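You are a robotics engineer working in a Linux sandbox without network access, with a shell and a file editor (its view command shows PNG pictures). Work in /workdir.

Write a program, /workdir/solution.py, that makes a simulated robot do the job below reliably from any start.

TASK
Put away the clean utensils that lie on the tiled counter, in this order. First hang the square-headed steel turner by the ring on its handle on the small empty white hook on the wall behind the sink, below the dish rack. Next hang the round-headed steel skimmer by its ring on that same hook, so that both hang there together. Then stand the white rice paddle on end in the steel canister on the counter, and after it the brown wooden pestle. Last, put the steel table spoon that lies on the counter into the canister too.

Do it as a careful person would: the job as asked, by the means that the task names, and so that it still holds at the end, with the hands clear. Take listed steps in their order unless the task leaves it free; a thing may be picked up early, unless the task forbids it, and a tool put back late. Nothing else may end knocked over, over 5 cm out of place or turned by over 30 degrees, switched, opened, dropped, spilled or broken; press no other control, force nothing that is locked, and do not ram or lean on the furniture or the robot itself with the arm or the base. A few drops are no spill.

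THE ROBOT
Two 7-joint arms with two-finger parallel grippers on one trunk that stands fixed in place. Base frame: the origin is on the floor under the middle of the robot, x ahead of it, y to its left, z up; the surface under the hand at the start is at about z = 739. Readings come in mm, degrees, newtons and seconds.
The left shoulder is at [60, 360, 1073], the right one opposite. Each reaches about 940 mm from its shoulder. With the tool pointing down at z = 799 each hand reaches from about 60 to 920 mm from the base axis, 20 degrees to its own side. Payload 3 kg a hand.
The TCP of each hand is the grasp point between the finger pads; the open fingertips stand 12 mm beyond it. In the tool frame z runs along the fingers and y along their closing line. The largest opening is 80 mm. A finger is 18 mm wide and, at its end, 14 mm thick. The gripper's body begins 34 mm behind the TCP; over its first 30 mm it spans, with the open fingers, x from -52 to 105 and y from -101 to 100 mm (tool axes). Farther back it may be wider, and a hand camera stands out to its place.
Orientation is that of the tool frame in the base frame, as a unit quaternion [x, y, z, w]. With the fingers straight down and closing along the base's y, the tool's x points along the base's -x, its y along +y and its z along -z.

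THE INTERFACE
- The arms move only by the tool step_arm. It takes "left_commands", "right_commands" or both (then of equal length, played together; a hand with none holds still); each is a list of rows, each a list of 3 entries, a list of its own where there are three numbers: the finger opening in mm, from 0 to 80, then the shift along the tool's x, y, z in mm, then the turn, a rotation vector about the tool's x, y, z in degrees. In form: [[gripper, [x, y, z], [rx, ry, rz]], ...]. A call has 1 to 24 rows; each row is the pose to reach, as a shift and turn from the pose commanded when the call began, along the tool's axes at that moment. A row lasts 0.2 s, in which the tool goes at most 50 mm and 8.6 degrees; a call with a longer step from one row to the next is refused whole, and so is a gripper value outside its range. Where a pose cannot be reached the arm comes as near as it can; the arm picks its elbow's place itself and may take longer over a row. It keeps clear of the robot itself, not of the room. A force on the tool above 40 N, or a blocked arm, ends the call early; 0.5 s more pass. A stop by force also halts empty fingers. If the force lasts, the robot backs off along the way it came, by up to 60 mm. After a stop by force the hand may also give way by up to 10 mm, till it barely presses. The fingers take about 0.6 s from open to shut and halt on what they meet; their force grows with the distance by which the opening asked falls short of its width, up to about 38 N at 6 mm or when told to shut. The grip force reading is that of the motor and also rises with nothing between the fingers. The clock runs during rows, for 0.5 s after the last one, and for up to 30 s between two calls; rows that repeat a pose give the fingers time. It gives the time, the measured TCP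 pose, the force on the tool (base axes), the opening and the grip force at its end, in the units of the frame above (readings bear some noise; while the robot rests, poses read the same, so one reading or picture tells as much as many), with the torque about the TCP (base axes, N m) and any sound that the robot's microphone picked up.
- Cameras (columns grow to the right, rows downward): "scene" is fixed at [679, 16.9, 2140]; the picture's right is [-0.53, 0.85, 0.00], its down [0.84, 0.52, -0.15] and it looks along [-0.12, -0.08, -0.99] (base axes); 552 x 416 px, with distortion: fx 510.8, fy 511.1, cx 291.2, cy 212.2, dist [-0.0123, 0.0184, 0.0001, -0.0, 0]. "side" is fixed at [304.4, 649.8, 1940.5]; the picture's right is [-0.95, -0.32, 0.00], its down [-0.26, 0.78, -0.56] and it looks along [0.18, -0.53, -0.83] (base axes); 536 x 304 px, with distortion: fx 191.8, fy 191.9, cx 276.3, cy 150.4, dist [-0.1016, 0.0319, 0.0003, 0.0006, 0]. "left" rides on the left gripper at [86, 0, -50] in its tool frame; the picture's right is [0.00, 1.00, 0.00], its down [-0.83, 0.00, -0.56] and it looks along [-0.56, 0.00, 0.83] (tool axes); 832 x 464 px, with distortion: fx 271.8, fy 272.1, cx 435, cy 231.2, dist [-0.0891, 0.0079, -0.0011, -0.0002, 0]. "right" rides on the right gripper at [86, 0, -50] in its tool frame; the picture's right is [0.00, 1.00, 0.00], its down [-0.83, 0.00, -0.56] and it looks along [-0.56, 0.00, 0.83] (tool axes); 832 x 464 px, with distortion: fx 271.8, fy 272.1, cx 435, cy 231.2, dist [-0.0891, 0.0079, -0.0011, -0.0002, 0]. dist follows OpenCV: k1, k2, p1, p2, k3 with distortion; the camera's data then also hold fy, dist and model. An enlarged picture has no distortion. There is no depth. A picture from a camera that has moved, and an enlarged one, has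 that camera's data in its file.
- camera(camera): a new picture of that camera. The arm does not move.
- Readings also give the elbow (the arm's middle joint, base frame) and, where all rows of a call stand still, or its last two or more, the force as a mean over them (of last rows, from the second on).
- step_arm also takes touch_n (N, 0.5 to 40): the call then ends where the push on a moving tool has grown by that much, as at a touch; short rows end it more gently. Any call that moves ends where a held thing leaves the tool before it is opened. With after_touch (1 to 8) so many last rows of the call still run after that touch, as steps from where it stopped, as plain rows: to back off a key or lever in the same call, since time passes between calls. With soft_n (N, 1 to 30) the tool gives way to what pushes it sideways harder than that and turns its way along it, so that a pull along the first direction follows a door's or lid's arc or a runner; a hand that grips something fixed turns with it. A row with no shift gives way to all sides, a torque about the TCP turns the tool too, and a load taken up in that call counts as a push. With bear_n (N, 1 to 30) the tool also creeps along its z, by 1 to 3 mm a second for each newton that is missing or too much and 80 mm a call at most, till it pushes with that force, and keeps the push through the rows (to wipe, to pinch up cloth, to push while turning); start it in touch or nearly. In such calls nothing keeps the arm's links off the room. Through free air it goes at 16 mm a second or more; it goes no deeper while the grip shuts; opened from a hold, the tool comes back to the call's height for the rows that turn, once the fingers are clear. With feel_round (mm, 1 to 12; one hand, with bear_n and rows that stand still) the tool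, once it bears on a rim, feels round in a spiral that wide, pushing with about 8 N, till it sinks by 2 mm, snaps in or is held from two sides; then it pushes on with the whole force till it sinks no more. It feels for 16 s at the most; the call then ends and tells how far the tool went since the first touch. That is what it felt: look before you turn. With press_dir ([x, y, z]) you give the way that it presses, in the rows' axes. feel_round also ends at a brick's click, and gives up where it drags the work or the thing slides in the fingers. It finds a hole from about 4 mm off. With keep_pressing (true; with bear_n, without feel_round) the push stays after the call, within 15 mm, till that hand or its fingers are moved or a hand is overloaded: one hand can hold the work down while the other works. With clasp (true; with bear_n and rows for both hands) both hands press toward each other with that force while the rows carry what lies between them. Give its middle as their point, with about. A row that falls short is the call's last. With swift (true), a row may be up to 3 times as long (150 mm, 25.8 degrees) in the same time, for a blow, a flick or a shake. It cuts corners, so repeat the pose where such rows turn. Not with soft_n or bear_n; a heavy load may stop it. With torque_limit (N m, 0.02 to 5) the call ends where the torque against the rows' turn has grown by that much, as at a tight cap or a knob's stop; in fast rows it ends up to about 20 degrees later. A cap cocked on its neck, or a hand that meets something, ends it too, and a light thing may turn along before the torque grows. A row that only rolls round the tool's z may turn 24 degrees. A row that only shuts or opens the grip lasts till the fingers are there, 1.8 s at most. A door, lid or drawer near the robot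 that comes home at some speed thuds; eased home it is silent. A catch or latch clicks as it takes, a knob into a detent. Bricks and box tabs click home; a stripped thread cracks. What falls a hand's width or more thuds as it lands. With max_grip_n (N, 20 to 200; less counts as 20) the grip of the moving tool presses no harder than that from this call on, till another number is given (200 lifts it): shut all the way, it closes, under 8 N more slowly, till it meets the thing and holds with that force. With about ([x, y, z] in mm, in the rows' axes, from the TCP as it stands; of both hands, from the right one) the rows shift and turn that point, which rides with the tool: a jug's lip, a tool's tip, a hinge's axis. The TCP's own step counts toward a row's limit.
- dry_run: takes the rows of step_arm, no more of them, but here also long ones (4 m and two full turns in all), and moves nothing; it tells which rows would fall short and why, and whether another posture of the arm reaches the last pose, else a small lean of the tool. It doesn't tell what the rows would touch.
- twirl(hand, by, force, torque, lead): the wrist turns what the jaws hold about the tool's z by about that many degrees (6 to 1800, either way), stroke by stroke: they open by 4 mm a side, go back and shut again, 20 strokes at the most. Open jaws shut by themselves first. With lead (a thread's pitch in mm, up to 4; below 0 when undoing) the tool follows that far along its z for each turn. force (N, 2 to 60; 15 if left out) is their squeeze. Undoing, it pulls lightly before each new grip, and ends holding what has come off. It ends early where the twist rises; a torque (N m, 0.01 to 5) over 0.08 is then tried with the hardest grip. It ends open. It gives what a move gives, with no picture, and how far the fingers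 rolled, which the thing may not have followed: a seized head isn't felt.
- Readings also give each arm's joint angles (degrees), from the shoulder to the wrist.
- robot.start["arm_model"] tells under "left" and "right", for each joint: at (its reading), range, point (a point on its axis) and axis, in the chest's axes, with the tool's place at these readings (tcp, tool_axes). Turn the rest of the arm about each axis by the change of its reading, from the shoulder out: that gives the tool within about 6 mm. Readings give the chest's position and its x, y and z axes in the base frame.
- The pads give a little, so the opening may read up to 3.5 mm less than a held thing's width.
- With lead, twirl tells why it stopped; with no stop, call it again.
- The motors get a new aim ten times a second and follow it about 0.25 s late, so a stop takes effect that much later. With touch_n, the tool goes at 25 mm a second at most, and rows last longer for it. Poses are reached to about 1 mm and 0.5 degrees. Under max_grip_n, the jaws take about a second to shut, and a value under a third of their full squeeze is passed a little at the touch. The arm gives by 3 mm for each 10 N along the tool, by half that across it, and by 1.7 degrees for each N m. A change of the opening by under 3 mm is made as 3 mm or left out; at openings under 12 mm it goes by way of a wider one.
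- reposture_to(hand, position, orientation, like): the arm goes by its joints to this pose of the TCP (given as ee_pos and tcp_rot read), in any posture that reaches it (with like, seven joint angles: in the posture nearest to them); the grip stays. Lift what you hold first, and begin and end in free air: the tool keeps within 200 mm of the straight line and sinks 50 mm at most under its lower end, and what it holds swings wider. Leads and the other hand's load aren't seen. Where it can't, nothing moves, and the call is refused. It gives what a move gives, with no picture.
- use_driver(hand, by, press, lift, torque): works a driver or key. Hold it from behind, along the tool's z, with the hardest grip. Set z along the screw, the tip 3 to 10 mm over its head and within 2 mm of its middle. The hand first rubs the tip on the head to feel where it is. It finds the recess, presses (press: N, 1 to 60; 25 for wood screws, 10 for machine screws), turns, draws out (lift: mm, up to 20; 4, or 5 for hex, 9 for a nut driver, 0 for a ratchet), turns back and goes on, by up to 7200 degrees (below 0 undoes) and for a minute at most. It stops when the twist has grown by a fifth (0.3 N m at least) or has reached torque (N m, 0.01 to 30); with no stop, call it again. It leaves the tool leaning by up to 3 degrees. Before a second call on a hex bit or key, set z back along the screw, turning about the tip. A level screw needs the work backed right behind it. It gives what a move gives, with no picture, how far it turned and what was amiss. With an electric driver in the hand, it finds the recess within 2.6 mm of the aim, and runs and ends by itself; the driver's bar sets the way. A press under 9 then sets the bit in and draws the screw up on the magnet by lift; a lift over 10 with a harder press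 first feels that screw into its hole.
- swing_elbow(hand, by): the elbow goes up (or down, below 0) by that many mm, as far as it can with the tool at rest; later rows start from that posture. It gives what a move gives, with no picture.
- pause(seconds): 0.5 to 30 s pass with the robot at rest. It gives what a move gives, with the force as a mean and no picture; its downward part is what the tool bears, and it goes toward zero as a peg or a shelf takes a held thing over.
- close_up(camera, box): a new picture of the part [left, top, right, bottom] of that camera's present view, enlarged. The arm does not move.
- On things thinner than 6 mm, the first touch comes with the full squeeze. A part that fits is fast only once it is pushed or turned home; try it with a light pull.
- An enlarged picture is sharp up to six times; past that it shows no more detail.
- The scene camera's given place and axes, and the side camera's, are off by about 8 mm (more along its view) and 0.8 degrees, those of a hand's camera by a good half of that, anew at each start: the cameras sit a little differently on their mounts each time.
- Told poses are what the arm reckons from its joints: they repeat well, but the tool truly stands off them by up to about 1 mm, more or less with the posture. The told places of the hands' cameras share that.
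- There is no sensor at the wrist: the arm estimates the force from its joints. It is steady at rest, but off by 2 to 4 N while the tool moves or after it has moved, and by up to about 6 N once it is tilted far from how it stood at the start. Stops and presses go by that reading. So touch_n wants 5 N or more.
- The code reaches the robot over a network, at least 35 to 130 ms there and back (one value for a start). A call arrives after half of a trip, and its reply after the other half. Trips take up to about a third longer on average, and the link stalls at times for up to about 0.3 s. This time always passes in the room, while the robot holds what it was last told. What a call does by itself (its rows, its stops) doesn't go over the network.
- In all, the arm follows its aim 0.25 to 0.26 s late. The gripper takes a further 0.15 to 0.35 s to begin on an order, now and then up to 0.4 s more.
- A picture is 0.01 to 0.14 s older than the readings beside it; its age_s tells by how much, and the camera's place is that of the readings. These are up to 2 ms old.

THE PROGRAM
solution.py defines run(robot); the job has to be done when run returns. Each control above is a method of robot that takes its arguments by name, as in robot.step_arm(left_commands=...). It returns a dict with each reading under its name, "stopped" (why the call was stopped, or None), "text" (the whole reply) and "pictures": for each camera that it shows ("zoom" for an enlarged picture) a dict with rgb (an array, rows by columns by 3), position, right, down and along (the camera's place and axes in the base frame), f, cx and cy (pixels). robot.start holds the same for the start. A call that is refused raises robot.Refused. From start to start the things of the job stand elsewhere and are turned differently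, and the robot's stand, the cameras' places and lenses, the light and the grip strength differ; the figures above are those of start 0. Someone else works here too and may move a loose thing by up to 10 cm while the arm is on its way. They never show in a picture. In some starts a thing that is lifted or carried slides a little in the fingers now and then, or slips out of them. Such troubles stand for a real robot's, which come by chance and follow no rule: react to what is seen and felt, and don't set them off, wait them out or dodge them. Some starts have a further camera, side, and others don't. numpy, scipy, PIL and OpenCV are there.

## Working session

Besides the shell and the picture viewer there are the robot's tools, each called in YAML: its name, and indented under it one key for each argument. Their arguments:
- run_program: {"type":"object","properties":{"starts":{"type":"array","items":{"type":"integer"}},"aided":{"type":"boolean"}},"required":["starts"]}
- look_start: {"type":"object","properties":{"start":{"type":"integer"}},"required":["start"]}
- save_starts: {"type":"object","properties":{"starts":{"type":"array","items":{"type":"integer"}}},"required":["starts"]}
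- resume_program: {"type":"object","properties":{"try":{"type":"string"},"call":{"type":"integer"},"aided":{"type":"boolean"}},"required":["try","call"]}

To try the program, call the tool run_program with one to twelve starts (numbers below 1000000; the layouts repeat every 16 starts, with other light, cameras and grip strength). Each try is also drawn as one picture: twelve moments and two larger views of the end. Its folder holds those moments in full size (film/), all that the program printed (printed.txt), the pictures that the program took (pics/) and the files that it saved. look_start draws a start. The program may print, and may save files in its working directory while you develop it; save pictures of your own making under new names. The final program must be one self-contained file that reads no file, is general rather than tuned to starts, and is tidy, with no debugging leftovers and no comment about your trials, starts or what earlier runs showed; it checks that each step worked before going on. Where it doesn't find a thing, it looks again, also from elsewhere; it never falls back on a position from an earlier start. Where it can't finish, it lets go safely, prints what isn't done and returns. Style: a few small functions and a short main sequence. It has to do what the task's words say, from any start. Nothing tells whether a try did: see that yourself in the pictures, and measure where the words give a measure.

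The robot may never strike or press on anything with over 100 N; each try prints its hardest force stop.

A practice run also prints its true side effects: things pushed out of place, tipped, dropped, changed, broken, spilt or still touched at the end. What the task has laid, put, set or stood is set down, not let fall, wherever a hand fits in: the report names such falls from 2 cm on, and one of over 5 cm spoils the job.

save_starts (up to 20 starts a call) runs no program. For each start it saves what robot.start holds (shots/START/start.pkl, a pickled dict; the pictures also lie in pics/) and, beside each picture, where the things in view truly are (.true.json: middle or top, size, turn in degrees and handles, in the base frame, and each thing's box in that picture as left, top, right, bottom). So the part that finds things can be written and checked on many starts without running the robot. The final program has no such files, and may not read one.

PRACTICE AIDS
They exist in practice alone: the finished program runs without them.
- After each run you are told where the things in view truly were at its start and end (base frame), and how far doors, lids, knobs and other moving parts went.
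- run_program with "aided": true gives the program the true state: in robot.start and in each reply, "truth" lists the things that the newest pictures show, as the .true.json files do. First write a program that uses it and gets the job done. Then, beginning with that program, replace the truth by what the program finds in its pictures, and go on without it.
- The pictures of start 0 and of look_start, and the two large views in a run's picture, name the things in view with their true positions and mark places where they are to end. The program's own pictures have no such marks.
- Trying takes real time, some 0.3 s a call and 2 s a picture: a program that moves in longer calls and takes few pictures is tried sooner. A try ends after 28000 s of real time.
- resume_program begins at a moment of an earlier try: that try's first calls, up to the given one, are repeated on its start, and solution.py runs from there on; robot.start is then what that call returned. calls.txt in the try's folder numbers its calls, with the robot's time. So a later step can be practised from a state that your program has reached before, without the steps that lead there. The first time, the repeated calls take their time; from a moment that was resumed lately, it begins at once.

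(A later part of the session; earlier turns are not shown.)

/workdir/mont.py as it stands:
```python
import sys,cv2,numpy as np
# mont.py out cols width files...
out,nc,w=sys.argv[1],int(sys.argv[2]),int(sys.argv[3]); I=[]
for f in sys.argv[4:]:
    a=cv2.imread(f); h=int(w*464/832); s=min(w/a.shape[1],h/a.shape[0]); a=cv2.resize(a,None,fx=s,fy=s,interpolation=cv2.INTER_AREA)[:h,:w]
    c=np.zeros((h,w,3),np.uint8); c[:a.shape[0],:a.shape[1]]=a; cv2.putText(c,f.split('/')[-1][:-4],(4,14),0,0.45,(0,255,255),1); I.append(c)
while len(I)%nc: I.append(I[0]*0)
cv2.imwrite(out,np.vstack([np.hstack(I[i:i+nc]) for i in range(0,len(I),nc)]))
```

```bash
cd /workdir && cat main.py
```

```text
"""Hang the turner and the skimmer on the wall hook, then stand the rice paddle, the pestle and the
spoon in the canister. Lengths are in mm and angles in degrees; a pose is a 4 x 4 matrix."""
from contextlib import contextmanager
from dataclasses import dataclass
from itertools import product

import cv2
import numpy as np
from scipy import fft, ndimage
from scipy.spatial.distance import cdist
from scipy.spatial.transform import Rotation

COUNTER = 739.0
COUNTER_DEPTH = 505.0
UP = np.array([0.0, 0.0, 1.0])
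BRIGHTNESS, WARMTH = 1, 3
RANDOM = np.random.default_rng(0)


class Trouble(Exception):
    """A step did not work out."""


# ---------------------------------------------------------------- poses

def pose(at=(0, 0, 0), turn=(0, 0, 0)):
    matrix = np.eye(4)
    matrix[:3, :3] = Rotation.from_rotvec(turn, degrees=True).as_matrix()
    matrix[:3, 3] = at
    return matrix


def raised(matrix, by):
    return pose(by * UP) @ matrix


def apply(matrix, points):
    return np.asarray(points) @ matrix[:3, :3].T + matrix[:3, 3]


def inverse(matrix):
    return np.linalg.inv(matrix)


def turn_of(matrix):
    return Rotation.from_matrix(matrix[:3, :3]).as_rotvec(degrees=True)


def yaw_of(matrix):
    """The heading that has the y axis of a pose to its left."""
    return np.degrees(np.arctan2(-matrix[0, 1], matrix[1, 1]))


def distance(one, other):
    return np.linalg.norm(one[:3, 3] - other[:3, 3])


def mismatch(one, other):
    """The largest shift or turn from one pose to the other."""
    step = inverse(one) @ other
    return np.abs([*step[:3, 3], *turn_of(step)]).max()


def heading(angle):
    return np.array([np.cos(np.radians(angle)), np.sin(np.radians(angle)), 0.0])


def pointing(at, yaw=0.0, pitch=0.0):
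    """The tool pitched from straight down toward the heading yaw, with its camera trailing."""
    return pose(at, (0, 0, yaw)) @ pose(turn=(0, 180 - pitch, 0))


def line(start, goal, stride=35.0, long_way=False):
    """Evenly spaced poses up to the goal. They turn about the vertical the short or the long way."""
    yaw = (yaw_of(goal) - yaw_of(start) + 180) % 360 - 180
    yaw -= np.copysign(360, yaw) * long_way
    tilt = turn_of(inverse(start) @ pose(turn=(0, 0, -yaw)) @ goal)
    count = int(max(distance(start, goal), (abs(yaw) + np.linalg.norm(tilt)) * 5) / stride) + 1
    path = []
    for share in np.linspace(0, 1, count + 1)[1:]:
        path.append(pose(turn=(0, 0, share * yaw)) @ start @ pose(turn=share * tilt))
        path[-1][:3, 3] = start[:3, 3] + share * (goal - start)[:3, 3]
    return path


def lines(start, *goals, stride=35.0):
    return [at for a, b in zip((start, *goals), goals) for at in line(a, b, stride)]


# ---------------------------------------------------------------- shapes

def edges(corners, z=0.0, step=4.0):
    """Cut a polyline into short segments. A point is x, y, z and, on a round rod, its radius."""
    corners = np.array([(*corner, *(z, 0.0)[len(corner) - 2:]) for corner in corners], float)
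    cuts = [np.linspace(a, b, max(1, round(np.linalg.norm(b - a) / step)) + 1)
            for a, b in zip(corners, corners[1:])]
    return np.concatenate([np.stack([cut[:-1], cut[1:]], 1) for cut in cuts])


def mirrored(segments):
    return np.concatenate([segments, segments * [1, -1, 1, -1]])


def rod(corners, step=4.0):
    segments = edges(corners, step=step)
    return np.concatenate([segments, segments * [1, 1, 1, -1]])


def oval(middle, long, wide, z, upto=180.0, count=14):
    angles = np.radians(np.linspace(0, upto, count + 1))
    return mirrored(edges(np.c_[middle + long * np.cos(angles), wide * np.sin(angles)], z, 99))


def placed(matrix, parts):
    return [np.dstack([apply(matrix, part[..., :3]), part[..., 3]]) for part in parts]


def block(*spans):
    return np.array(list(product(*(np.linspace(low, high, int(high - low) // 14 + 2) for low, high in spans))))


@dataclass(eq=False)
class Thing:
    """A thing's x runs from the end that is held to the other end, and its z is up as it lies."""
    name: str
    parts: list
    length: float
    height: float
    slope: float = 0.0
    width: float = 0.0
    grip: np.ndarray = None
    balance: int = 0

    def lying(self, x, y, yaw):
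        return pose((x, y, COUNTER + self.height), (0, 0, yaw)) @ pose(turn=(0, -self.slope, 0))

    def points(self, at=np.eye(4)):
        return apply(at, np.concatenate(self.parts)[:, 0, :3])


RING = rod([(*11 * heading(angle), 1.1) for angle in range(30, 331, 60)], 2.5)
SHANK = mirrored(edges([(12, 7), (166, 7)]))
BLADE = mirrored(edges([(166.5, 9), (166.5, 28), (236.5, 28), (236.5, 0)]))
TURNER = Thing("turner", [RING, SHANK, BLADE], 237, 2, 0, 14, pointing((75, 0, 13), 0, -34), 100)
SKIMMER = Thing("skimmer", [RING, SHANK, oval(206, 34, 34, 0, 165)], 240, 2, 0, 14, TURNER.grip, 100)
PADDLE = Thing("rice paddle", [mirrored(edges([(0, 0), (0, 6), (114, 6)])), oval(152, 38, 27.5, 1, 165)],
               190, 8, 0, 12, pointing((14, 0, 7), 180, -40), 90)
PESTLE = Thing("pestle", [rod([(13, 0, 0, 23), (50, 0, 0, 21.7), (80, 0, 0, 17.5)]),
                          rod([(80, 0, 0, 17.5), (112, 0, 0, 13.2), (163, 0, 0, 16)])],
               172, 23.5, -2.6, 46, pointing((22, 0, 2), 180, -42.6), 50)
SPOON = Thing("spoon", [mirrored(edges([(0, 0), (0, 5.7), (110, 5.7)])), oval(135, 25, 18, 0.5, 160)],
              160, 1.5, 3.2, 11.5, pointing((14, 0, 13), 180, -36.8), 75)
CANISTER = Thing("canister", [oval(0, 55, 55, 0, count=24), oval(0, 62, 62, 0, count=24)], 0, 125)
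CANISTER_DEPTH = 121.0
THINGS = [TURNER, SKIMMER, PADDLE, PESTLE, SPOON, CANISTER]

# The hook's origin is the end of its tip, and its x points into the wall.
ON_WALL = pose((35.3, 0, 10), (0, -90, 0))
HOOK_PLATE = [oval(3.8, 12.8, 12.8, 2.1, 165), mirrored(edges([(-31, 0), (-31, 31), (31, 31), (31, 0)]))]
HOOK = [rod([(0, 0, 0, 1.6), (6.7, 0, -16.2, 1.6), (32, 0, -14.1, 1.6), (32, 0, 10.3, 1.6)], 2.0),
        *placed(ON_WALL, HOOK_PLATE)]

# The hand, in the tool frame.
FINGER_PADS = mirrored(np.concatenate([edges([(9.1, 49, 8.8), (8.4, 49.2, -5.7)], step=1.2),
                                       edges([(8.4, 48, -6), (-8.4, 48, -6), (-8.4, 41.5, -6)], step=1.2),
                                       edges([(9.1, 49, 8.8), (9.1, 41.5, 8.8)], step=1.2)]))
HAND = np.concatenate([block((-28, 28), (-101, 101), (-95, -36)), block((-52, 104), (-18, 18), (-80, -44)),
                       block((-48, 48), (-48, 48), (-290, -95))[::3]])
FINGER = block((-9, 9), (0, 14), (-36, 12))


# ---------------------------------------------------------------- vision

def layers(rgb):
    """Log brightness in three colours, and the warmth by which utensils stand out from the tiles."""
    light = np.log(rgb.astype(np.float32) + 12)
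    warmth = cv2.GaussianBlur(3 * (light[..., 0] - light[..., 2]), (0, 0), 1.3)
    return np.dstack([cv2.GaussianBlur(light, (0, 0), 0.8), warmth])


def edge_field(image, floor):
    """Edge directions as doubled angles: one field with weak edges counting nearly in full,
    and one that peaks on the very edge."""
    slope = np.atleast_3d(cv2.Scharr(image, -1, 1, 0) + 1j * cv2.Scharr(image, -1, 0, 1)) / 32
    tensor = (slope ** 2).mean(2)
    size = np.abs(tensor) + 1e-12
    return tensor / (size + floor ** 2), tensor / size * np.log1p(np.sqrt(size) / floor)


def sample(image, pixels):
    pixels = pixels.astype(np.float32)
    return cv2.remap(image, pixels[..., 0], pixels[..., 1], cv2.INTER_LINEAR, None, cv2.BORDER_REPLICATE)


class View:
    """A picture together with the camera that took it."""

    def __init__(self, picture, correction=0.0):
        self.rgb, self.eye = picture["rgb"], picture["position"] + correction
        self.axes = np.array([picture["right"], picture["down"], picture["along"]])
        self.focal = np.array([picture["f"], picture.get("fy", picture["f"])])
        self.centre = np.array([picture["cx"], picture["cy"]])
        self.lens = picture.get("dist", np.zeros(5))
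        self.fields, self.layers = {}, slice(None)

    def by_warmth(self):
        """Go by warmth alone, which shows the true silhouette of shiny steel."""
        self.layers = WARMTH
        return self

    def project(self, points):
        local = (points - self.eye) @ self.axes.T
        x, y = np.moveaxis(local[..., :2] / np.maximum(local[..., 2:], 1.0), -1, 0)
        k1, k2, p1, p2, k3 = self.lens
        r = np.minimum(x * x + y * y, 6.0)
        scale = 1 + r * (k1 + r * (k2 + r * k3))
        return self.centre + self.focal * np.stack([x * scale + 2 * p1 * x * y + p2 * (r + 2 * x * x),
                                                    y * scale + 2 * p2 * x * y + p1 * (r + 2 * y * y)], -1)

    def field(self, blur):
        """The edge field, blurred by that many pixels; for None the one that peaks on the edge."""
        if not self.fields:
            self.fields[0], self.fields[None] = (np.dstack([f.real, f.imag]).astype(np.float32)
                                                 for f in edge_field(layers(self.rgb)[..., self.layers], 0.008))
        if blur not in self.fields:
            self.fields[blur] = cv2.GaussianBlur(self.fields[0], (0, 0), blur)
        return self.fields[blur]

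    def agreement(self, pixels, blur):
        """How well the picture has an edge along each of the segments [poses, n, 2, 2]."""
        way = pixels[..., 1, :] - pixels[..., 0, :]
        normal = (way[..., 1] - 1j * way[..., 0]) ** 2
        seen = sample(self.field(blur), pixels.mean(-2))
        return (seen[..., 0] * normal.real + seen[..., 1] * normal.imag) / (np.abs(normal) + 1e-9)

    def outline(self, segments, poses):
        """Pixels of the segments at each pose. A rod shows its profile to any side."""
        points = segments[..., :3].reshape(-1, 3) @ poses[:, :3, :3].transpose(0, 2, 1) + poses[:, None, :3, 3]
        points = points.reshape(len(poses), -1, 2, 3)
        if segments[..., 3].any():
            across = np.cross(points[:, :, 1:] - points[:, :, :1], points[:, :, :1] - self.eye)
            points += segments[..., 3:] * across / np.linalg.norm(across, axis=-1, keepdims=True)
        return self.project(points)


def support(views, parts, at):
    """The share of each part's outline that the pictures show."""
    return np.array([np.mean([view.agreement(view.outline(part, at[None]), 0) for view in views])
                     for part in parts])


def likeness(views, parts, at):
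    shares = support(views, parts, at)
    return (shares.mean() + shares.min()) / 2


def fit(views, parts, guess, spread, pivot=(0, 0, 0), rounds=16, count=240):
    """Shift and turn a pose along its own axes, by about spread, till the outline lies on edges."""
    segments = np.concatenate(parts)
    weights = np.concatenate([np.full(len(part), 1 / len(part)) for part in parts])
    spread = np.array(spread, float)
    mean, scatter = np.zeros(6), np.eye(6)

    def poses(steps):
        moves = np.tile(np.eye(4), (len(steps), 1, 1))
        moves[:, :3, :3] = Rotation.from_rotvec(steps[:, 3:] * spread[3:], degrees=True).as_matrix()
        moves[:, :3, 3] = steps[:, :3] * spread[:3] + pivot - moves[:, :3, :3] @ pivot
        return guess @ moves

    for left in range(rounds, 0, -1):
        steps = RANDOM.multivariate_normal(mean, scatter, count) * (spread > 0)
        trials, scores = poses(steps), -0.002 * (steps ** 2).sum(1)
        for view in views:
            pixels = view.outline(segments, trials)
            wander = np.median(pixels[:, :, 0].std(0).min(-1))
            blur = None if wander < 1.5 or left < 5 else min(8, 2 ** int(np.log2(wander / 1.5)))
            scores += view.agreement(pixels, blur) @ weights
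        best = steps[np.argsort(-scores)[:count // 10]]
        scatter = 0.3 * scatter + 0.7 * (best - mean).T @ (best - mean) / len(best) + 1e-9 * np.eye(6)
        mean = best.mean(0)
    return poses(mean[None])[0]


def match(view, parts, layer, plane, size, yaws, cell):
    """Lay the picture onto a plane and slide the outline over it: scores and places."""
    rows, columns = (np.arange(0, extent, cell) for extent in size)
    grid = np.stack(np.meshgrid(rows, columns, [0.0], indexing="ij"), -1)[:, :, 0]
    field = edge_field(sample(layers(view.rgb)[..., layer], view.project(apply(plane, grid))), 0.015)[0]
    field = ndimage.gaussian_filter(field, 0.7) - ndimage.gaussian_filter(field, 4)
    segments = np.concatenate(parts) @ [1j, 1, 0, 1] / cell
    weights = np.concatenate([np.full(len(part), 1 / len(part) / len(parts)) for part in parts])
    middle = segments.mean()
    shape = [fft.next_fast_len(n + int(np.abs(segments - middle).max()) + 2) for n in field.shape]
    spectrum = fft.fft2(field.astype(np.complex64), shape)
    found = []
    for yaw in yaws:
        turn = np.exp(-1j * np.radians(yaw))
        spots, ways = (segments.mean(1) - middle) * turn, np.diff(segments)[:, 0] * turn
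        stamp = np.zeros(shape, np.complex64)
        np.add.at(stamp, (np.rint(spots.imag).astype(int), np.rint(spots.real).astype(int)),
                  -weights * (ways / np.abs(ways)) ** 2)
        scores = fft.ifft2(spectrum * fft.fft2(stamp).conj()).real[:len(rows), :len(columns)]
        for _ in range(3):
            row, column = np.unravel_index(scores.argmax(), scores.shape)
            origin = (column + 1j * row - middle * turn) * cell
            found.append((scores[row, column], plane @ pose((origin.imag, origin.real, 0), (0, 0, yaw))))
            scores[max(0, row - 10):row + 10, max(0, column - 10):column + 10] = -1
    return found


def distinct(found, count, apart=12.0):
    kept = []
    for _, at in sorted(found, key=lambda entry: -entry[0]):
        if len(kept) < count and all(distance(at, other) > apart for other in kept):
            kept.append(at)
    return kept


def settle(view, thing, guess, reach):
    """Fit a thing that rests on the counter."""
    level = pose(guess[:3, 3], (0, 0, yaw_of(guess)))
    spread = [reach, reach, 0, 0, 0, 0.4 * reach if thing.length else 0]
    level = fit([view], placed(inverse(level) @ guess, thing.parts), level, spread, (thing.length / 2, 0, 0))
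    return thing.lying(*level[:2, 3], yaw_of(level))


# ---------------------------------------------------------------- arms

class Arm:
    """An arm with its gripper and its camera. It works in trips that begin and end at its home."""

    def __init__(self, robot, side, posture):
        self.robot, self.side, self.posture, self.reading = robot, side, posture, robot.start
        self.aim, self.opening, self.mount, self.trail = self.at, 80.0, np.zeros(3), []
        self.thing = self.held = None

    def read(self, name):
        return self.reading[f"{self.side}_{name}"]

    @property
    def at(self):
        return pose(self.read("ee_pos"), Rotation.from_quat(self.read("tcp_rot")).as_rotvec(degrees=True))

    def rows(self, path):
        steps = inverse(self.aim) @ np.array(path)
        return {f"{self.side}_commands": [[self.opening, step[:3, 3].tolist(), turn_of(step).tolist()]
< truncated lines 348-439 >
...s)[:, 0, :3]))

    def calibrate(self):
        """Find where the camera truly sits, judged by the open fingers in its picture."""
        view = self.look()
        fits = [fit([view], [FINGER_PADS], pose(depth * view.axes[2]) @ self.at, [4, 4, 4, 0, 0, 0], count=400)
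                for depth in (0, -8, 8, -16, 16)]
        best = max(fits, key=lambda at: likeness([view], [FINGER_PADS], at))
        if likeness([view], [FINGER_PADS], best) > 0.7:
            self.mount -= (inverse(self.at) @ best)[:3, 3]

    def measure_hold(self):
        """See how the thing has slid or swung between the fingers."""
        view, at = self.look(), self.at @ self.held
        fingers = view.project(self.at[:3, 3])[1] - 25
        rows = [view.outline(part, at[None])[0, :, 0, 1] for part in self.thing.parts]
        parts = [part[shown] for part, row in zip(self.thing.parts, rows) if any(shown := (0 < row) & (row < fingers))]
        view = self.enlarge(view, apply(at, np.concatenate(parts)[:, 0, :3])).by_warmth()
        at = fit([view], parts, at, [4, 1, 0, 0, 6, 0.7], (inverse(self.held)[0, 3], 0, 0), 28, 500)
        if likeness([view], parts, at) < 0.4:
            raise Trouble(f"the {self.thing.name} does not show in the hand")
        self.held = inverse(self.at) @ at
        if mismatch(pose(turn=turn_of(self.held @ self.thing.grip)), pose()) > 13:
            raise Trouble(f"the {self.thing.name} has swung in the hand")


# ---------------------------------------------------------------- the kitchen

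class Kitchen:
    """The arms, and what is known of the room: the hook and where each loose thing was last seen."""

    def __init__(self, robot):
        self.left = Arm(robot, "left", [0, -20, 0, 135, 0, 65, 0])
        self.right = Arm(robot, "right", [-66, 40, 116, 135, -37, 70, 71])
        self.hook, self.places, self.clutter, self.done = None, {}, {}, []

    @property
    def wall(self):
        return self.hook[0, 3] + 36

    def arm_for(self, thing):
        return self.right if thing in (TURNER, SKIMMER) else self.left

    def clearance(self, points, thing):
        """How far the points stay from the wall, the rack, and all on the counter but that thing."""
        posts = [*self.clutter.values()]
        for other, at in self.places.items():
            if other is not thing:
                posts.append(np.concatenate(placed(at, other.parts))[::2, 0])
            if other is CANISTER and PADDLE in self.done:
                posts.append([(*at[:3, 3], 72)])
        posts = np.concatenate(posts)
        aside = cdist(points[:, :2], posts[:, :2]) - np.maximum(np.abs(posts[:, 3]), 6)
        above = points[:, 2:] - posts[:, 2] - np.abs(posts[:, 3])
        back = self.wall - points[:, 0]
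        return min(np.maximum(aside, above).min(), back.min() - 115, np.maximum(back - 215, 1215 - points[:, 2]).min())


def facing_wall(at):
    return pointing(at, 190, -110)


def find_hook(arm):
    """Search the wall behind the sink from afar, then measure the hook from both sides."""
    with arm.trip():
        for y in (-450, -370, -530):
            arm.move(facing_wall((560, y, 1110)))
            view = arm.enlarge(arm.look(), np.array([(860, y - 150, 1270), (860, y + 150, 1130)]))
            planes = [pose((x, y - 170, 1120), turn_of(ON_WALL)) for x in range(740, 1020, 15)]
            found = [entry for plane in planes
                     for entry in match(view, HOOK_PLATE, BRIGHTNESS, plane, (160, 340), [0], 1.5)]
            for guess in distinct(found, 2, 50):
                hook = fit([view], HOOK, guess @ inverse(ON_WALL), [6, 2, 2, 0, 0, 0])
                for back, sides in ((150, [0]), (70, [-65, 65])):
                    views = []
                    for side in sides:
                        arm.move(facing_wall(hook[:3, 3] + (-back, side, -60)))
                        views.append(arm.look_at(HOOK, hook))
                    hook = fit(views, HOOK, hook, [back / 25, 2, 2, 0, 0, 0], count=500)
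                if likeness(views, HOOK, hook) > 0.4:
                    return hook
    raise Trouble("the hook was not found")


def guesses(kitchen, view, thing):
    """Where a thing may be: first where it was, then wherever the picture is like it."""
    if thing in kitchen.places:
        yield kitchen.places[thing]
    plane = pose((kitchen.wall - COUNTER_DEPTH - 40, view.eye[1] - 450, thing.points(thing.lying(0, 0, 0))[:, 2].mean()))
    layer, yaws = (BRIGHTNESS, [0]) if thing is CANISTER else (WARMTH, range(0, 360, 3))
    for at in distinct(match(view, thing.parts, layer, plane, (480, 900), yaws, 3), 3, 25):
        yield thing.lying(*at[:2, 3], yaw_of(at))


def is_mouth(view, at):
    """Whether a rim is there with darkness inside."""
    inside = sample(view.rgb, view.project(apply(at, block((-36, 36), (-36, 36), (0, 0))))[None]).mean(2)
    return likeness([view], CANISTER.parts, at) > 0.42 and np.percentile(inside, 35) < 0.6 * np.median(view.rgb)


def spot(kitchen, arm, view, thing):
    """Look closely at each guess; note the thing's place and tell whether it was seen."""
    for guess in guesses(kitchen, view, thing):
        close = view if thing is CANISTER else arm.enlarge(view, thing.points(guess))
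        at = settle(close, thing, guess, 5)
        if is_mouth(view, at) if thing is CANISTER else likeness([close], thing.parts, at) > 0.62:
            kitchen.places[thing] = at
            return True
    return False


def find(kitchen, thing):
    """Look for a thing on the counter, from one place after another."""
    arm = kitchen.arm_for(thing)
    for shift in ((0, 0, 0), (-90, 0, 0), (-90, -130, 0), (-90, 130, 0), (0, -130, -40)):
        with arm.trip():
            arm.move(pose(shift) @ arm.home)
            if spot(kitchen, arm, arm.look(), thing):
                return kitchen.places[thing]
    raise Trouble(f"the {thing.name} was not found")


def survey(kitchen):
    """Note where the loose things are now, and where something gaudy covers the tiles."""
    for arm in (kitchen.left, kitchen.right):
        things = [thing for thing in THINGS if kitchen.arm_for(thing) is arm and thing not in kitchen.done]
        if not things:
            continue
        with arm.trip():
            arm.move(pose((-90, 0, 0)) @ arm.home)
            view = arm.look()
            for thing in things:
                spot(kitchen, arm, view, thing)
        spots = block((kitchen.wall - 400, kitchen.wall - 120), view.eye[1] + (-200, 300), (COUNTER, COUNTER))[::2]
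        colours = sample(layers(view.rgb), view.project(spots[None]))[0]
        gaudy = spots[np.abs(colours[:, 0] - colours[:, 1]) > 0.65]
        kitchen.clutter[arm] = np.c_[gaudy + 72 * UP, np.zeros(len(gaudy))]


def hand_round(thing):
    finger = FINGER + (0, min(40, thing.width / 2 + 13), 0)
    return np.concatenate([HAND, finger, finger * (1, -1, 1)])


def route(kitchen, thing, at, grip):
    """A clear path from home to just above this grip on a thing that lies there; empty if none."""
    arm, goal, hand = kitchen.arm_for(thing), at @ grip, hand_round(thing)
    if kitchen.clearance(apply(goal, hand), thing) < 3:
        return []
    laden = np.concatenate([hand, thing.points(inverse(grip))])
    for lift, long_way in product((110, 200), (False, True)):
        path = line(arm.aim, raised(goal, lift), long_way=long_way)
        if (len(path) < 45 and all(kitchen.clearance(apply(step, laden), thing) > 3 for step in path[::-2])
                and arm.reaches(path + [goal])):
            return path + [raised(goal, 65)]
    return []


def take(arm, thing, at, swing, grip, path):
    """Go to a thing, look once more, feel down to it, grasp it and bring it home."""
    with arm.trip():
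        arm.move(*path)
        view = arm.look()
        at = settle(view, thing, at, 4)
        if likeness([view], thing.parts[:2], at) < 0.4:
            raise Trouble(f"the {thing.name} is not where it was")
        goal = at @ swing @ grip
        arm.opening = min(80, thing.width + 26)
        arm.move(raised(goal, 45))
        if arm.feel(raised(goal, 6)):
            raise Trouble(f"something is in the way of the {thing.name}")
        arm.bear(raised(goal, 0 if thing is PESTLE else -7))
        arm.grip(0)
        held = inverse(at @ swing) @ arm.at
        arm.thing, arm.held = thing, inverse(pose((held[0, 3], 0, held[2, 3]), turn_of(grip)))
        arm.check_hold()
    arm.check_hold()


def free_spots(kitchen, thing):
    """Places on the bare tiles for a thing, the roomiest and nearest first."""
    arm = kitchen.arm_for(thing)
    yaws, shifts = ((0, -20), range(-40, 121, 20)) if arm is kitchen.right else ((45, -45, 90, -90), range(-280, 201, 40))
    points, spots = np.concatenate([apply(thing.grip, hand_round(thing)), thing.points()]), []
    for yaw, x, y in product(yaws, (-90, -65, -40, -10, 20), shifts):
        at = thing.lying(*(arm.home[:3, 3] + (x, y, 0) - heading(yaw) * thing.length / 2)[:2], yaw)
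        edge = thing.points(at)[:, 0].min() - (kitchen.wall - COUNTER_DEPTH)
        if edge > 10 and (room := kitchen.clearance(apply(at, points), thing)) > 4:
            spots.append((min(room, edge, 35) - np.hypot(x, y) / 25, at))
    return [at for _, at in sorted(spots, key=lambda entry: -entry[0])]


def lay_down(kitchen, arm):
    """Put the thing in the hand on the counter, so that it can be taken with its working grip."""
    thing, grip = arm.thing, inverse(arm.held)
    for at in free_spots(kitchen, thing):
        if (path := route(kitchen, thing, at, grip)) and route(kitchen, thing, at, thing.grip):
            with arm.trip():
                arm.move(*path)
                if not arm.feel(raised(at @ grip, 7)):
                    arm.bear(raised(at @ grip, -9))
                arm.let_go(26)
            kitchen.places[thing] = at
            return
    raise Trouble(f"there is no room for the {thing.name}")


def grips(kitchen, thing, at):
    """Ways to take a thing, and whether they serve for the job: the working grip, then upright ones.
    Jaws that come in askew swing the thing into line."""
    upright = [pointing((x, 0, thing.grip[2, 3]), yaw, -thing.slope)
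               for x in range(thing.balance, 15, -20) for yaw in (0, 180)]
    for skews, choice in (((0, -12, 12, -24, 24), [thing.grip]), ((0, -20, 20, -40, 40), upright)):
        for skew, grip in product(skews, choice):
            swing = pose(grip[:3, 3], (0, 0, skew)) @ pose(-grip[:3, 3])
            if skew == 0 or kitchen.clearance(thing.points(at @ swing), thing) > 0:
                yield grip, swing


def fetch(kitchen, thing):
    """Get a thing into its working grip. Where it lies awkwardly, lay it out better first."""
    arm = kitchen.arm_for(thing)
    for _ in range(3):
        arm.go_home(arm.home)
        survey(kitchen)
        at = find(kitchen, thing)
        for grip, swing in grips(kitchen, thing, at):
            if path := route(kitchen, thing, at @ swing, grip):
                take(arm, thing, at, swing, grip, path)
                break
        else:
            break
        if grip is thing.grip:
            return
        lay_down(kitchen, arm)
    raise Trouble(f"the {thing.name} cannot be reached")


def thread(arm, hook, depth):
    """Thread the ring over the hook's tip and lower it onto the wire; tell whether it hangs."""
    def tool_for(x, z, swing, y=0):
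        ring = hook @ pose((x, y, z), (0, 0, 10)) @ pose(turn=(0, 90 + swing, 0)) @ pose(turn=(180, 0, 0))
        return ring @ inverse(arm.held)

    arm.move(tool_for(-25, -30, 26, -70))
    arm.measure_hold()
    arm.move(tool_for(-25, 4, 26), tool_for(-12, 4, 26), stride=20)
    with arm.trip():
        if arm.feel(tool_for(0, 2, 26), tool_for(5, -10, 26), tool_for(9, -15, 18), tool_for(depth, -15, 4)):
            return False
        if not arm.bear(tool_for(depth, -29, 4)):
            arm.trail[1:] = [tool_for(-20, -29, 4)]
            return False
        arm.let_go(26)
    return True


def hang(kitchen, thing, depth):
    arm, hook = kitchen.right, kitchen.hook
    with arm.trip():
        arm.move(facing_wall((560, hook[1, 3], 1110)))
        for _ in range(3):
            with arm.trip():
                if thread(arm, hook, depth):
                    break
            arm.check_hold()
        else:
            raise Trouble(f"the ring of the {thing.name} did not go onto the hook")
        arm.move(facing_wall(hook[:3, 3] + (-150, 0, -170)))
        hanging = hook @ pose((depth, 0, -22), (0, 90, 0))
        view = arm.look_at(thing.parts, hanging).by_warmth()
        hanging = fit([view], thing.parts, hanging, [2, 3, 3, 8, 2, 2])
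        likeness([view], thing.parts, hanging)


def lower(arm, canister, foot, lean):
    """Lower the utensil into the canister, leaning outward; tell whether its end is on the floor."""
    def tool_for(x, height):
        upright = pose(turn=(0, 90, 0)) @ pose((-arm.thing.length, 0, 0), (180, 0, 0))
        at = pose(canister[:3, 3], (0, 0, -55)) @ pose(foot + (x, 0, height), np.cross(UP, lean)) @ upright
        return at @ inverse(arm.held)

    arm.move(tool_for(-90, 45))
    arm.move(tool_for(0, 20), stride=20)
    return not arm.feel(tool_for(0, 12 - CANISTER_DEPTH), stride=4) and arm.bear(tool_for(0, -12 - CANISTER_DEPTH))


def stand(kitchen, thing, foot, lean):
    arm = kitchen.left
    for turn in (0, -50, 50):
        canister = find(kitchen, CANISTER)
        arm.measure_hold()
        with arm.trip():
            if lower(arm, canister, *apply(pose(turn=(0, 0, turn)), [(*foot, 0), (*lean, 0)])):
                arm.let_go(14)
                return
    raise Trouble(f"the {thing.name} did not go into the canister")


def put_away(kitchen, thing, place, *where):
    """Fetch a thing and put it in its place; after a mishap begin again from the counter."""
    arm = kitchen.arm_for(thing)
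    for _ in range(3):
        try:
            if arm.thing:
                lay_down(kitchen, arm)
            fetch(kitchen, thing)
            place(kitchen, thing, *where)
            kitchen.done.append(thing)
            del kitchen.places[thing]
            return
        except (Trouble, arm.robot.Refused) as trouble:
            print(f"Trying again: {trouble}")


def run(robot):
    kitchen = Kitchen(robot)
    for arm, y in ((kitchen.left, 400), (kitchen.right, -60)):
        arm.go_home(pointing((400, y, 1060)))
        arm.calibrate()
    kitchen.hook = find_hook(kitchen.right)
    for arm, y in ((kitchen.left, 900), (kitchen.right, 450)):
        arm.go_home(pointing((kitchen.wall - 340, kitchen.hook[1, 3] + y, 1060)))
    put_away(kitchen, TURNER, hang, 25)
    put_away(kitchen, SKIMMER, hang, 15)
    kitchen.right.go_home(pointing((400, -300, 1100)))
    put_away(kitchen, PADDLE, stand, (23, 0), (9, 0))
    put_away(kitchen, PESTLE, stand, (-5, 2), (5, 8))
    put_away(kitchen, SPOON, stand, (-20, -22), (-4, -4.5))
```

```bash
cd /workdir && cat tail.py lg.sh show.py
```

```text
# ================= development tail
import pickle, time, traceback, inspect
_n = [0]; _truth = {}; _t = [0.0]
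def _log(*a):
    with open('log.txt', 'a') as f: print('%6.1f' % _t[0], *a, file=f)
def _p(T): return '(%.1f %.1f %.1f | y%.1f)' % (*T[:3, 3], yaw_of(T))
def _p6(T): return '(%.1f %.1f %.1f | %.1f %.1f %.1f)' % (*T[:3, 3], *turn_of(T))
def _who():
    return '>'.join([f.function for f in inspect.stack(0)[2:9][::-1] if not f.function.startswith(('_', '<', 'run', 'follow', 'put_away', 'call', 'main'))][-3:])
_arms = {}
_ai0 = Arm.__init__
def _ai(s, *a): _ai0(s, *a); _arms[s.side] = s
Arm.__init__ = _ai
def _hold(h, T):
    a = _arms.get(h)
    return _off(a.thing, T @ a.held) if a and a.thing else ''
class _Robot:
    def __init__(s, r): s._r = r; s.start = r.start; s.Refused = r.Refused; s._see(r.start)
    def _see(s, r):
        _t[0] = r.get('t', _t[0])
        for t in r.get('truth') or []: _truth[t['name']] = dict(t, n=_n[0])
    def __getattr__(s, name):
        def call(**k):
            _n[0] += 1
            try: r = getattr(s._r, name)(**k)
            except s.Refused as e: _log('!! REFUSED', name, _who(), e); raise
            s._see(r)
            if name in ('step_arm', 'reposture_to'):
                h = k.get('hand') or ('left' if 'left_commands' in k else 'right')
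                T = pose(r[h + '_ee_pos'], Rotation.from_quat(r[h + '_tcp_rot']).as_rotvec(degrees=True))
                _log('#%d' % _n[0], h[0], _who(), _p(T), 'p%.0f' % np.degrees(np.arctan2(T[2, 0], -T[2, 2])), np.round(r[h + '_joint angles']).astype(int).tolist(), 'F', r[h + '_wrist_force'], 'gap', r[h + '_finger_gap'], (r['stopped'] or '')[:110], _hold(h, T), *[l for l in r['text'].split('\n') if 'sound' in l.lower() or 'heard' in l.lower()])
            if name == 'dry_run': _log('   dry', r['text'][:170].replace('\n', ' ') if 'short' in r['text'] else 'ok')
            return r
        return call
def _saving(f):
    def _g(s, *a, **k):
        v = f(s, *a, **k); v.tag = 'v%03d' % _n[0]
        pickle.dump(dict(view=v.__dict__, at=s.at, side=s.side, who=_who(), truth=dict(_truth), held=s.held, thing=s.thing and s.thing.name), open(v.tag + '.pkl', 'wb'))
        return v
    return _g
Arm.look = _saving(Arm.look); Arm.enlarge = _saving(Arm.enlarge)
_N = {'turner': 'steel turner', 'skimmer': 'steel skimmer', 'spoon': 'table spoon', 'canister': 'steel canister'}
def _mid(th): return np.array([(th.length - 10.8) / 2 if th in (TURNER, SKIMMER) else th.length / 2, 0, -62.5 * (th is CANISTER)])
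def _off(th, at):
    t = _truth.get(_N.get(th.name, th.name))
    return '' if not t else 'TRUE %s tilt %s/%.0f age %d' % ((apply(inverse(at), t['centre']) - _mid(th)).round(1), t['tilt'], np.degrees(np.arcsin(-at[2, 0])), _n[0] - t['n'])
_like0 = likeness
def likeness(views, parts, at):
    l = _like0(views, parts, at)
    if parts[0] is not FINGER_PADS:
        loc = inspect.stack(0)[1].frame.f_locals
        th = CANISTER if parts is CANISTER.parts else loc.get('thing') or getattr(loc.get('self'), 'thing', None)
        _log('   like', _who(), th.name.split()[-1] if th else '', *[v.tag for v in views], _p6(at), support(views, parts, at).round(2), '%.2f' % l, _off(th, at) if th else '')
        pickle.dump(dict(at=at, name=th and th.name), open(views[0].tag + '.fit', 'wb'))
        for v in views:
            im = v.__dict__.setdefault('im', v.rgb[:, :, ::-1].copy())
            for a, b in v.outline(np.concatenate(parts), at[None])[0]:
                if np.abs([a, b]).max() < 1e4: cv2.line(im, tuple(((a * .7 + b * .3) * 16).astype(int)), tuple(((b * .7 + a * .3) * 16).astype(int)), (0, 0, 255), 1, cv2.LINE_AA, 4)
            cv2.imwrite(v.tag + '.jpg', im)
    return l
_init0 = Trouble.__init__
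def _tinit(s, *a): _init0(s, *a); _log('!! TROUBLE', *a)
Trouble.__init__ = _tinit
_mh0 = Arm.measure_hold
def _mh(arm, *a):
    h = arm.held; r = _mh0(arm, *a); _log('   hold change', _p6(inverse(h) @ arm.held)); return r
Arm.measure_hold = _mh
_run0 = run
def run(robot):
    try: _run0(_Robot(robot))
    except Exception as e: _log(traceback.format_exc()); print(repr(e))
#!/bin/bash
# lg.sh run start [from] [to]
sed -e 's/stopped in row \([0-9]*\) ([a-z]* hand): /STOP\1 /' -e 's/the force on the tool changed by as much as was asked.*/touch/' -e 's/; the commanded.*one//' -e 's/, / /g' -e 's/  */ /g' runs/*$1_start$2/log.txt | cut -c1-190 | sed -n "${3:-1},${4:-\$}p"
import sys,os,subprocess,glob
from dev import *
# show.py run start cols width tags...
R=glob.glob(f'runs/*{sys.argv[1]}_start{sys.argv[2]}')[0]; F=[]
for t in sys.argv[5:]:
    t=next(k for k in range(int(t),9999) if os.path.exists(f"{R}/v{k:03d}.pkl")); f=f"{R}/v{t:03d}"
    if os.path.exists(f+'.jpg'): F.append(f+'.jpg')
    else: cv2.imwrite(f'v/{int(t):03d}.png',lv(f).rgb[:,:,::-1]); F.append(f'v/{int(t):03d}.png')
subprocess.run(['python3','mont.py','v/m.png',*sys.argv[3:5],*F])
```

```bash
cd /workdir && sed -n 340,445p main.py
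```

```text
    @property
    def at(self):
        return pose(self.read("ee_pos"), Rotation.from_quat(self.read("tcp_rot")).as_rotvec(degrees=True))

    def rows(self, path):
        steps = inverse(self.aim) @ np.array(path)
        return {f"{self.side}_commands": [[self.opening, step[:3, 3].tolist(), turn_of(step).tolist()]
                                          for step in steps]}

    def reaches(self, path):
        """Whether the arm can go along the path and back."""
        there = path[::-(len(path) // 12 + 1)][::-1]
        return "fall short" not in self.robot.dry_run(**self.rows([*there, *there[-2::-1], self.aim]))["text"]

    def follow(self, path, **options):
        """Go through the poses; gives those that are left after a stop."""
        for first in range(0, len(path), 24):
            rows = [self.aim, *path[first:first + 24]]
            self.reading = self.robot.step_arm(**self.rows(rows[1:]), **options)
            if self.reading["stopped"] or mismatch(rows[-1], self.at) > 6:
                passed = np.argmin([mismatch(row, self.at) for row in rows[:-1]])
                self.trail += rows[:passed]
                self.aim = self.at
                return path[first + passed:]
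            error = inverse(rows[-1]) @ self.at
            self.trail += rows[:-1]
            self.aim = rows[-1] @ pose(0.25 * error[:3, 3], 0.25 * turn_of(error))
        return []

    def move(self, *goals, stride=35.0):
        left = self.follow(lines(self.aim, *goals, stride=stride))
        self.check_hold()
        if left:
            raise Trouble(f"the {self.side} arm did not get through")

    def feel(self, *goals, stride=3.0):
        """Move gently and tell whether something is in the way. A touch counts when it repeats."""
        stops, force = [], 6
        while goals := self.follow(lines(self.aim, *goals, stride=stride), touch_n=force):
            self.check_hold()
            if len(stops) > 3 or any(distance(stop, self.aim) < 1.5 for stop in stops):
                return True
            stops, force = stops + [self.aim], 10
        return False

    def bear(self, goal):
        """Creep toward the goal till the hand or its load is borne up; tell whether it was."""
        touched = self.feel(goal, stride=0.7)
        self.move(raised(self.aim, 0.5))
        return touched

    @contextmanager
    def trip(self):
        """Whatever happens inside, the hand comes back along the trail that it left."""
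        outer, self.trail = self.trail, []
        try:
            yield
        finally:
            way = self.trail[::-1]
            for _ in range(3):
                way = self.follow(lines(self.aim, *way))
            self.trail = outer

    def go_home(self, home):
        """Take the empty hand to this pose, in the usual posture."""
        self.home, self.opening = home, 80.0
        self.follow(line(self.aim, home))
        if np.abs(np.subtract(self.read("joint angles"), self.posture)).max() > 40:
            self.reading = self.robot.reposture_to(hand=self.side, position=home[:3, 3].tolist(),
                                                   orientation=[0, 1, 0, 0], like=self.posture)
            self.aim = self.at

    def grip(self, opening):
        self.opening = float(opening)
        self.follow([self.aim])

    def let_go(self, room):
        thing, self.thing = self.thing, None
        self.grip(min(80, thing.width + room))

    def check_hold(self):
        if self.thing and not 0.6 * self.thing.width < self.read("finger_gap") + 1 < self.thing.width + 6:
            name = self.thing.name
            self.let_go(26)
            raise Trouble(f"the {name} is not in the hand")

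    def look(self):
        return View(self.robot.camera(camera=self.side)["pictures"][self.side], self.at[:3, :3] @ self.mount)

    def enlarge(self, view, points):
        """A closer picture of the part of the present view that holds the points."""
        pixels, size = view.project(points), np.array(view.rgb.shape[1::-1])
        half = size * np.clip(((np.ptp(pixels, axis=0) + 30) / size).max(), 0.2, 1) / 2
        middle = np.clip((pixels.min(0) + pixels.max(0)) / 2, half, size - half)
        reply = self.robot.close_up(camera=self.side, box=[int(edge) for edge in (*middle - half, *middle + half)])
        return View(reply["pictures"]["zoom"], self.at[:3, :3] @ self.mount)

    def look_at(self, parts, at):
        return self.enlarge(self.look(), apply(at, np.concatenate(parts)[:, 0, :3]))

    def calibrate(self):
        """Find where the camera truly sits, judged by the open fingers in its picture."""
        view = self.look()
        fits = [fit([view], [FINGER_PADS], pose(depth * view.axes[2]) @ self.at, [4, 4, 4, 0, 0, 0], count=400)
                for depth in (0, -8, 8, -16, 16)]
        best = max(fits, key=lambda at: likeness([view], [FINGER_PADS], at))
```

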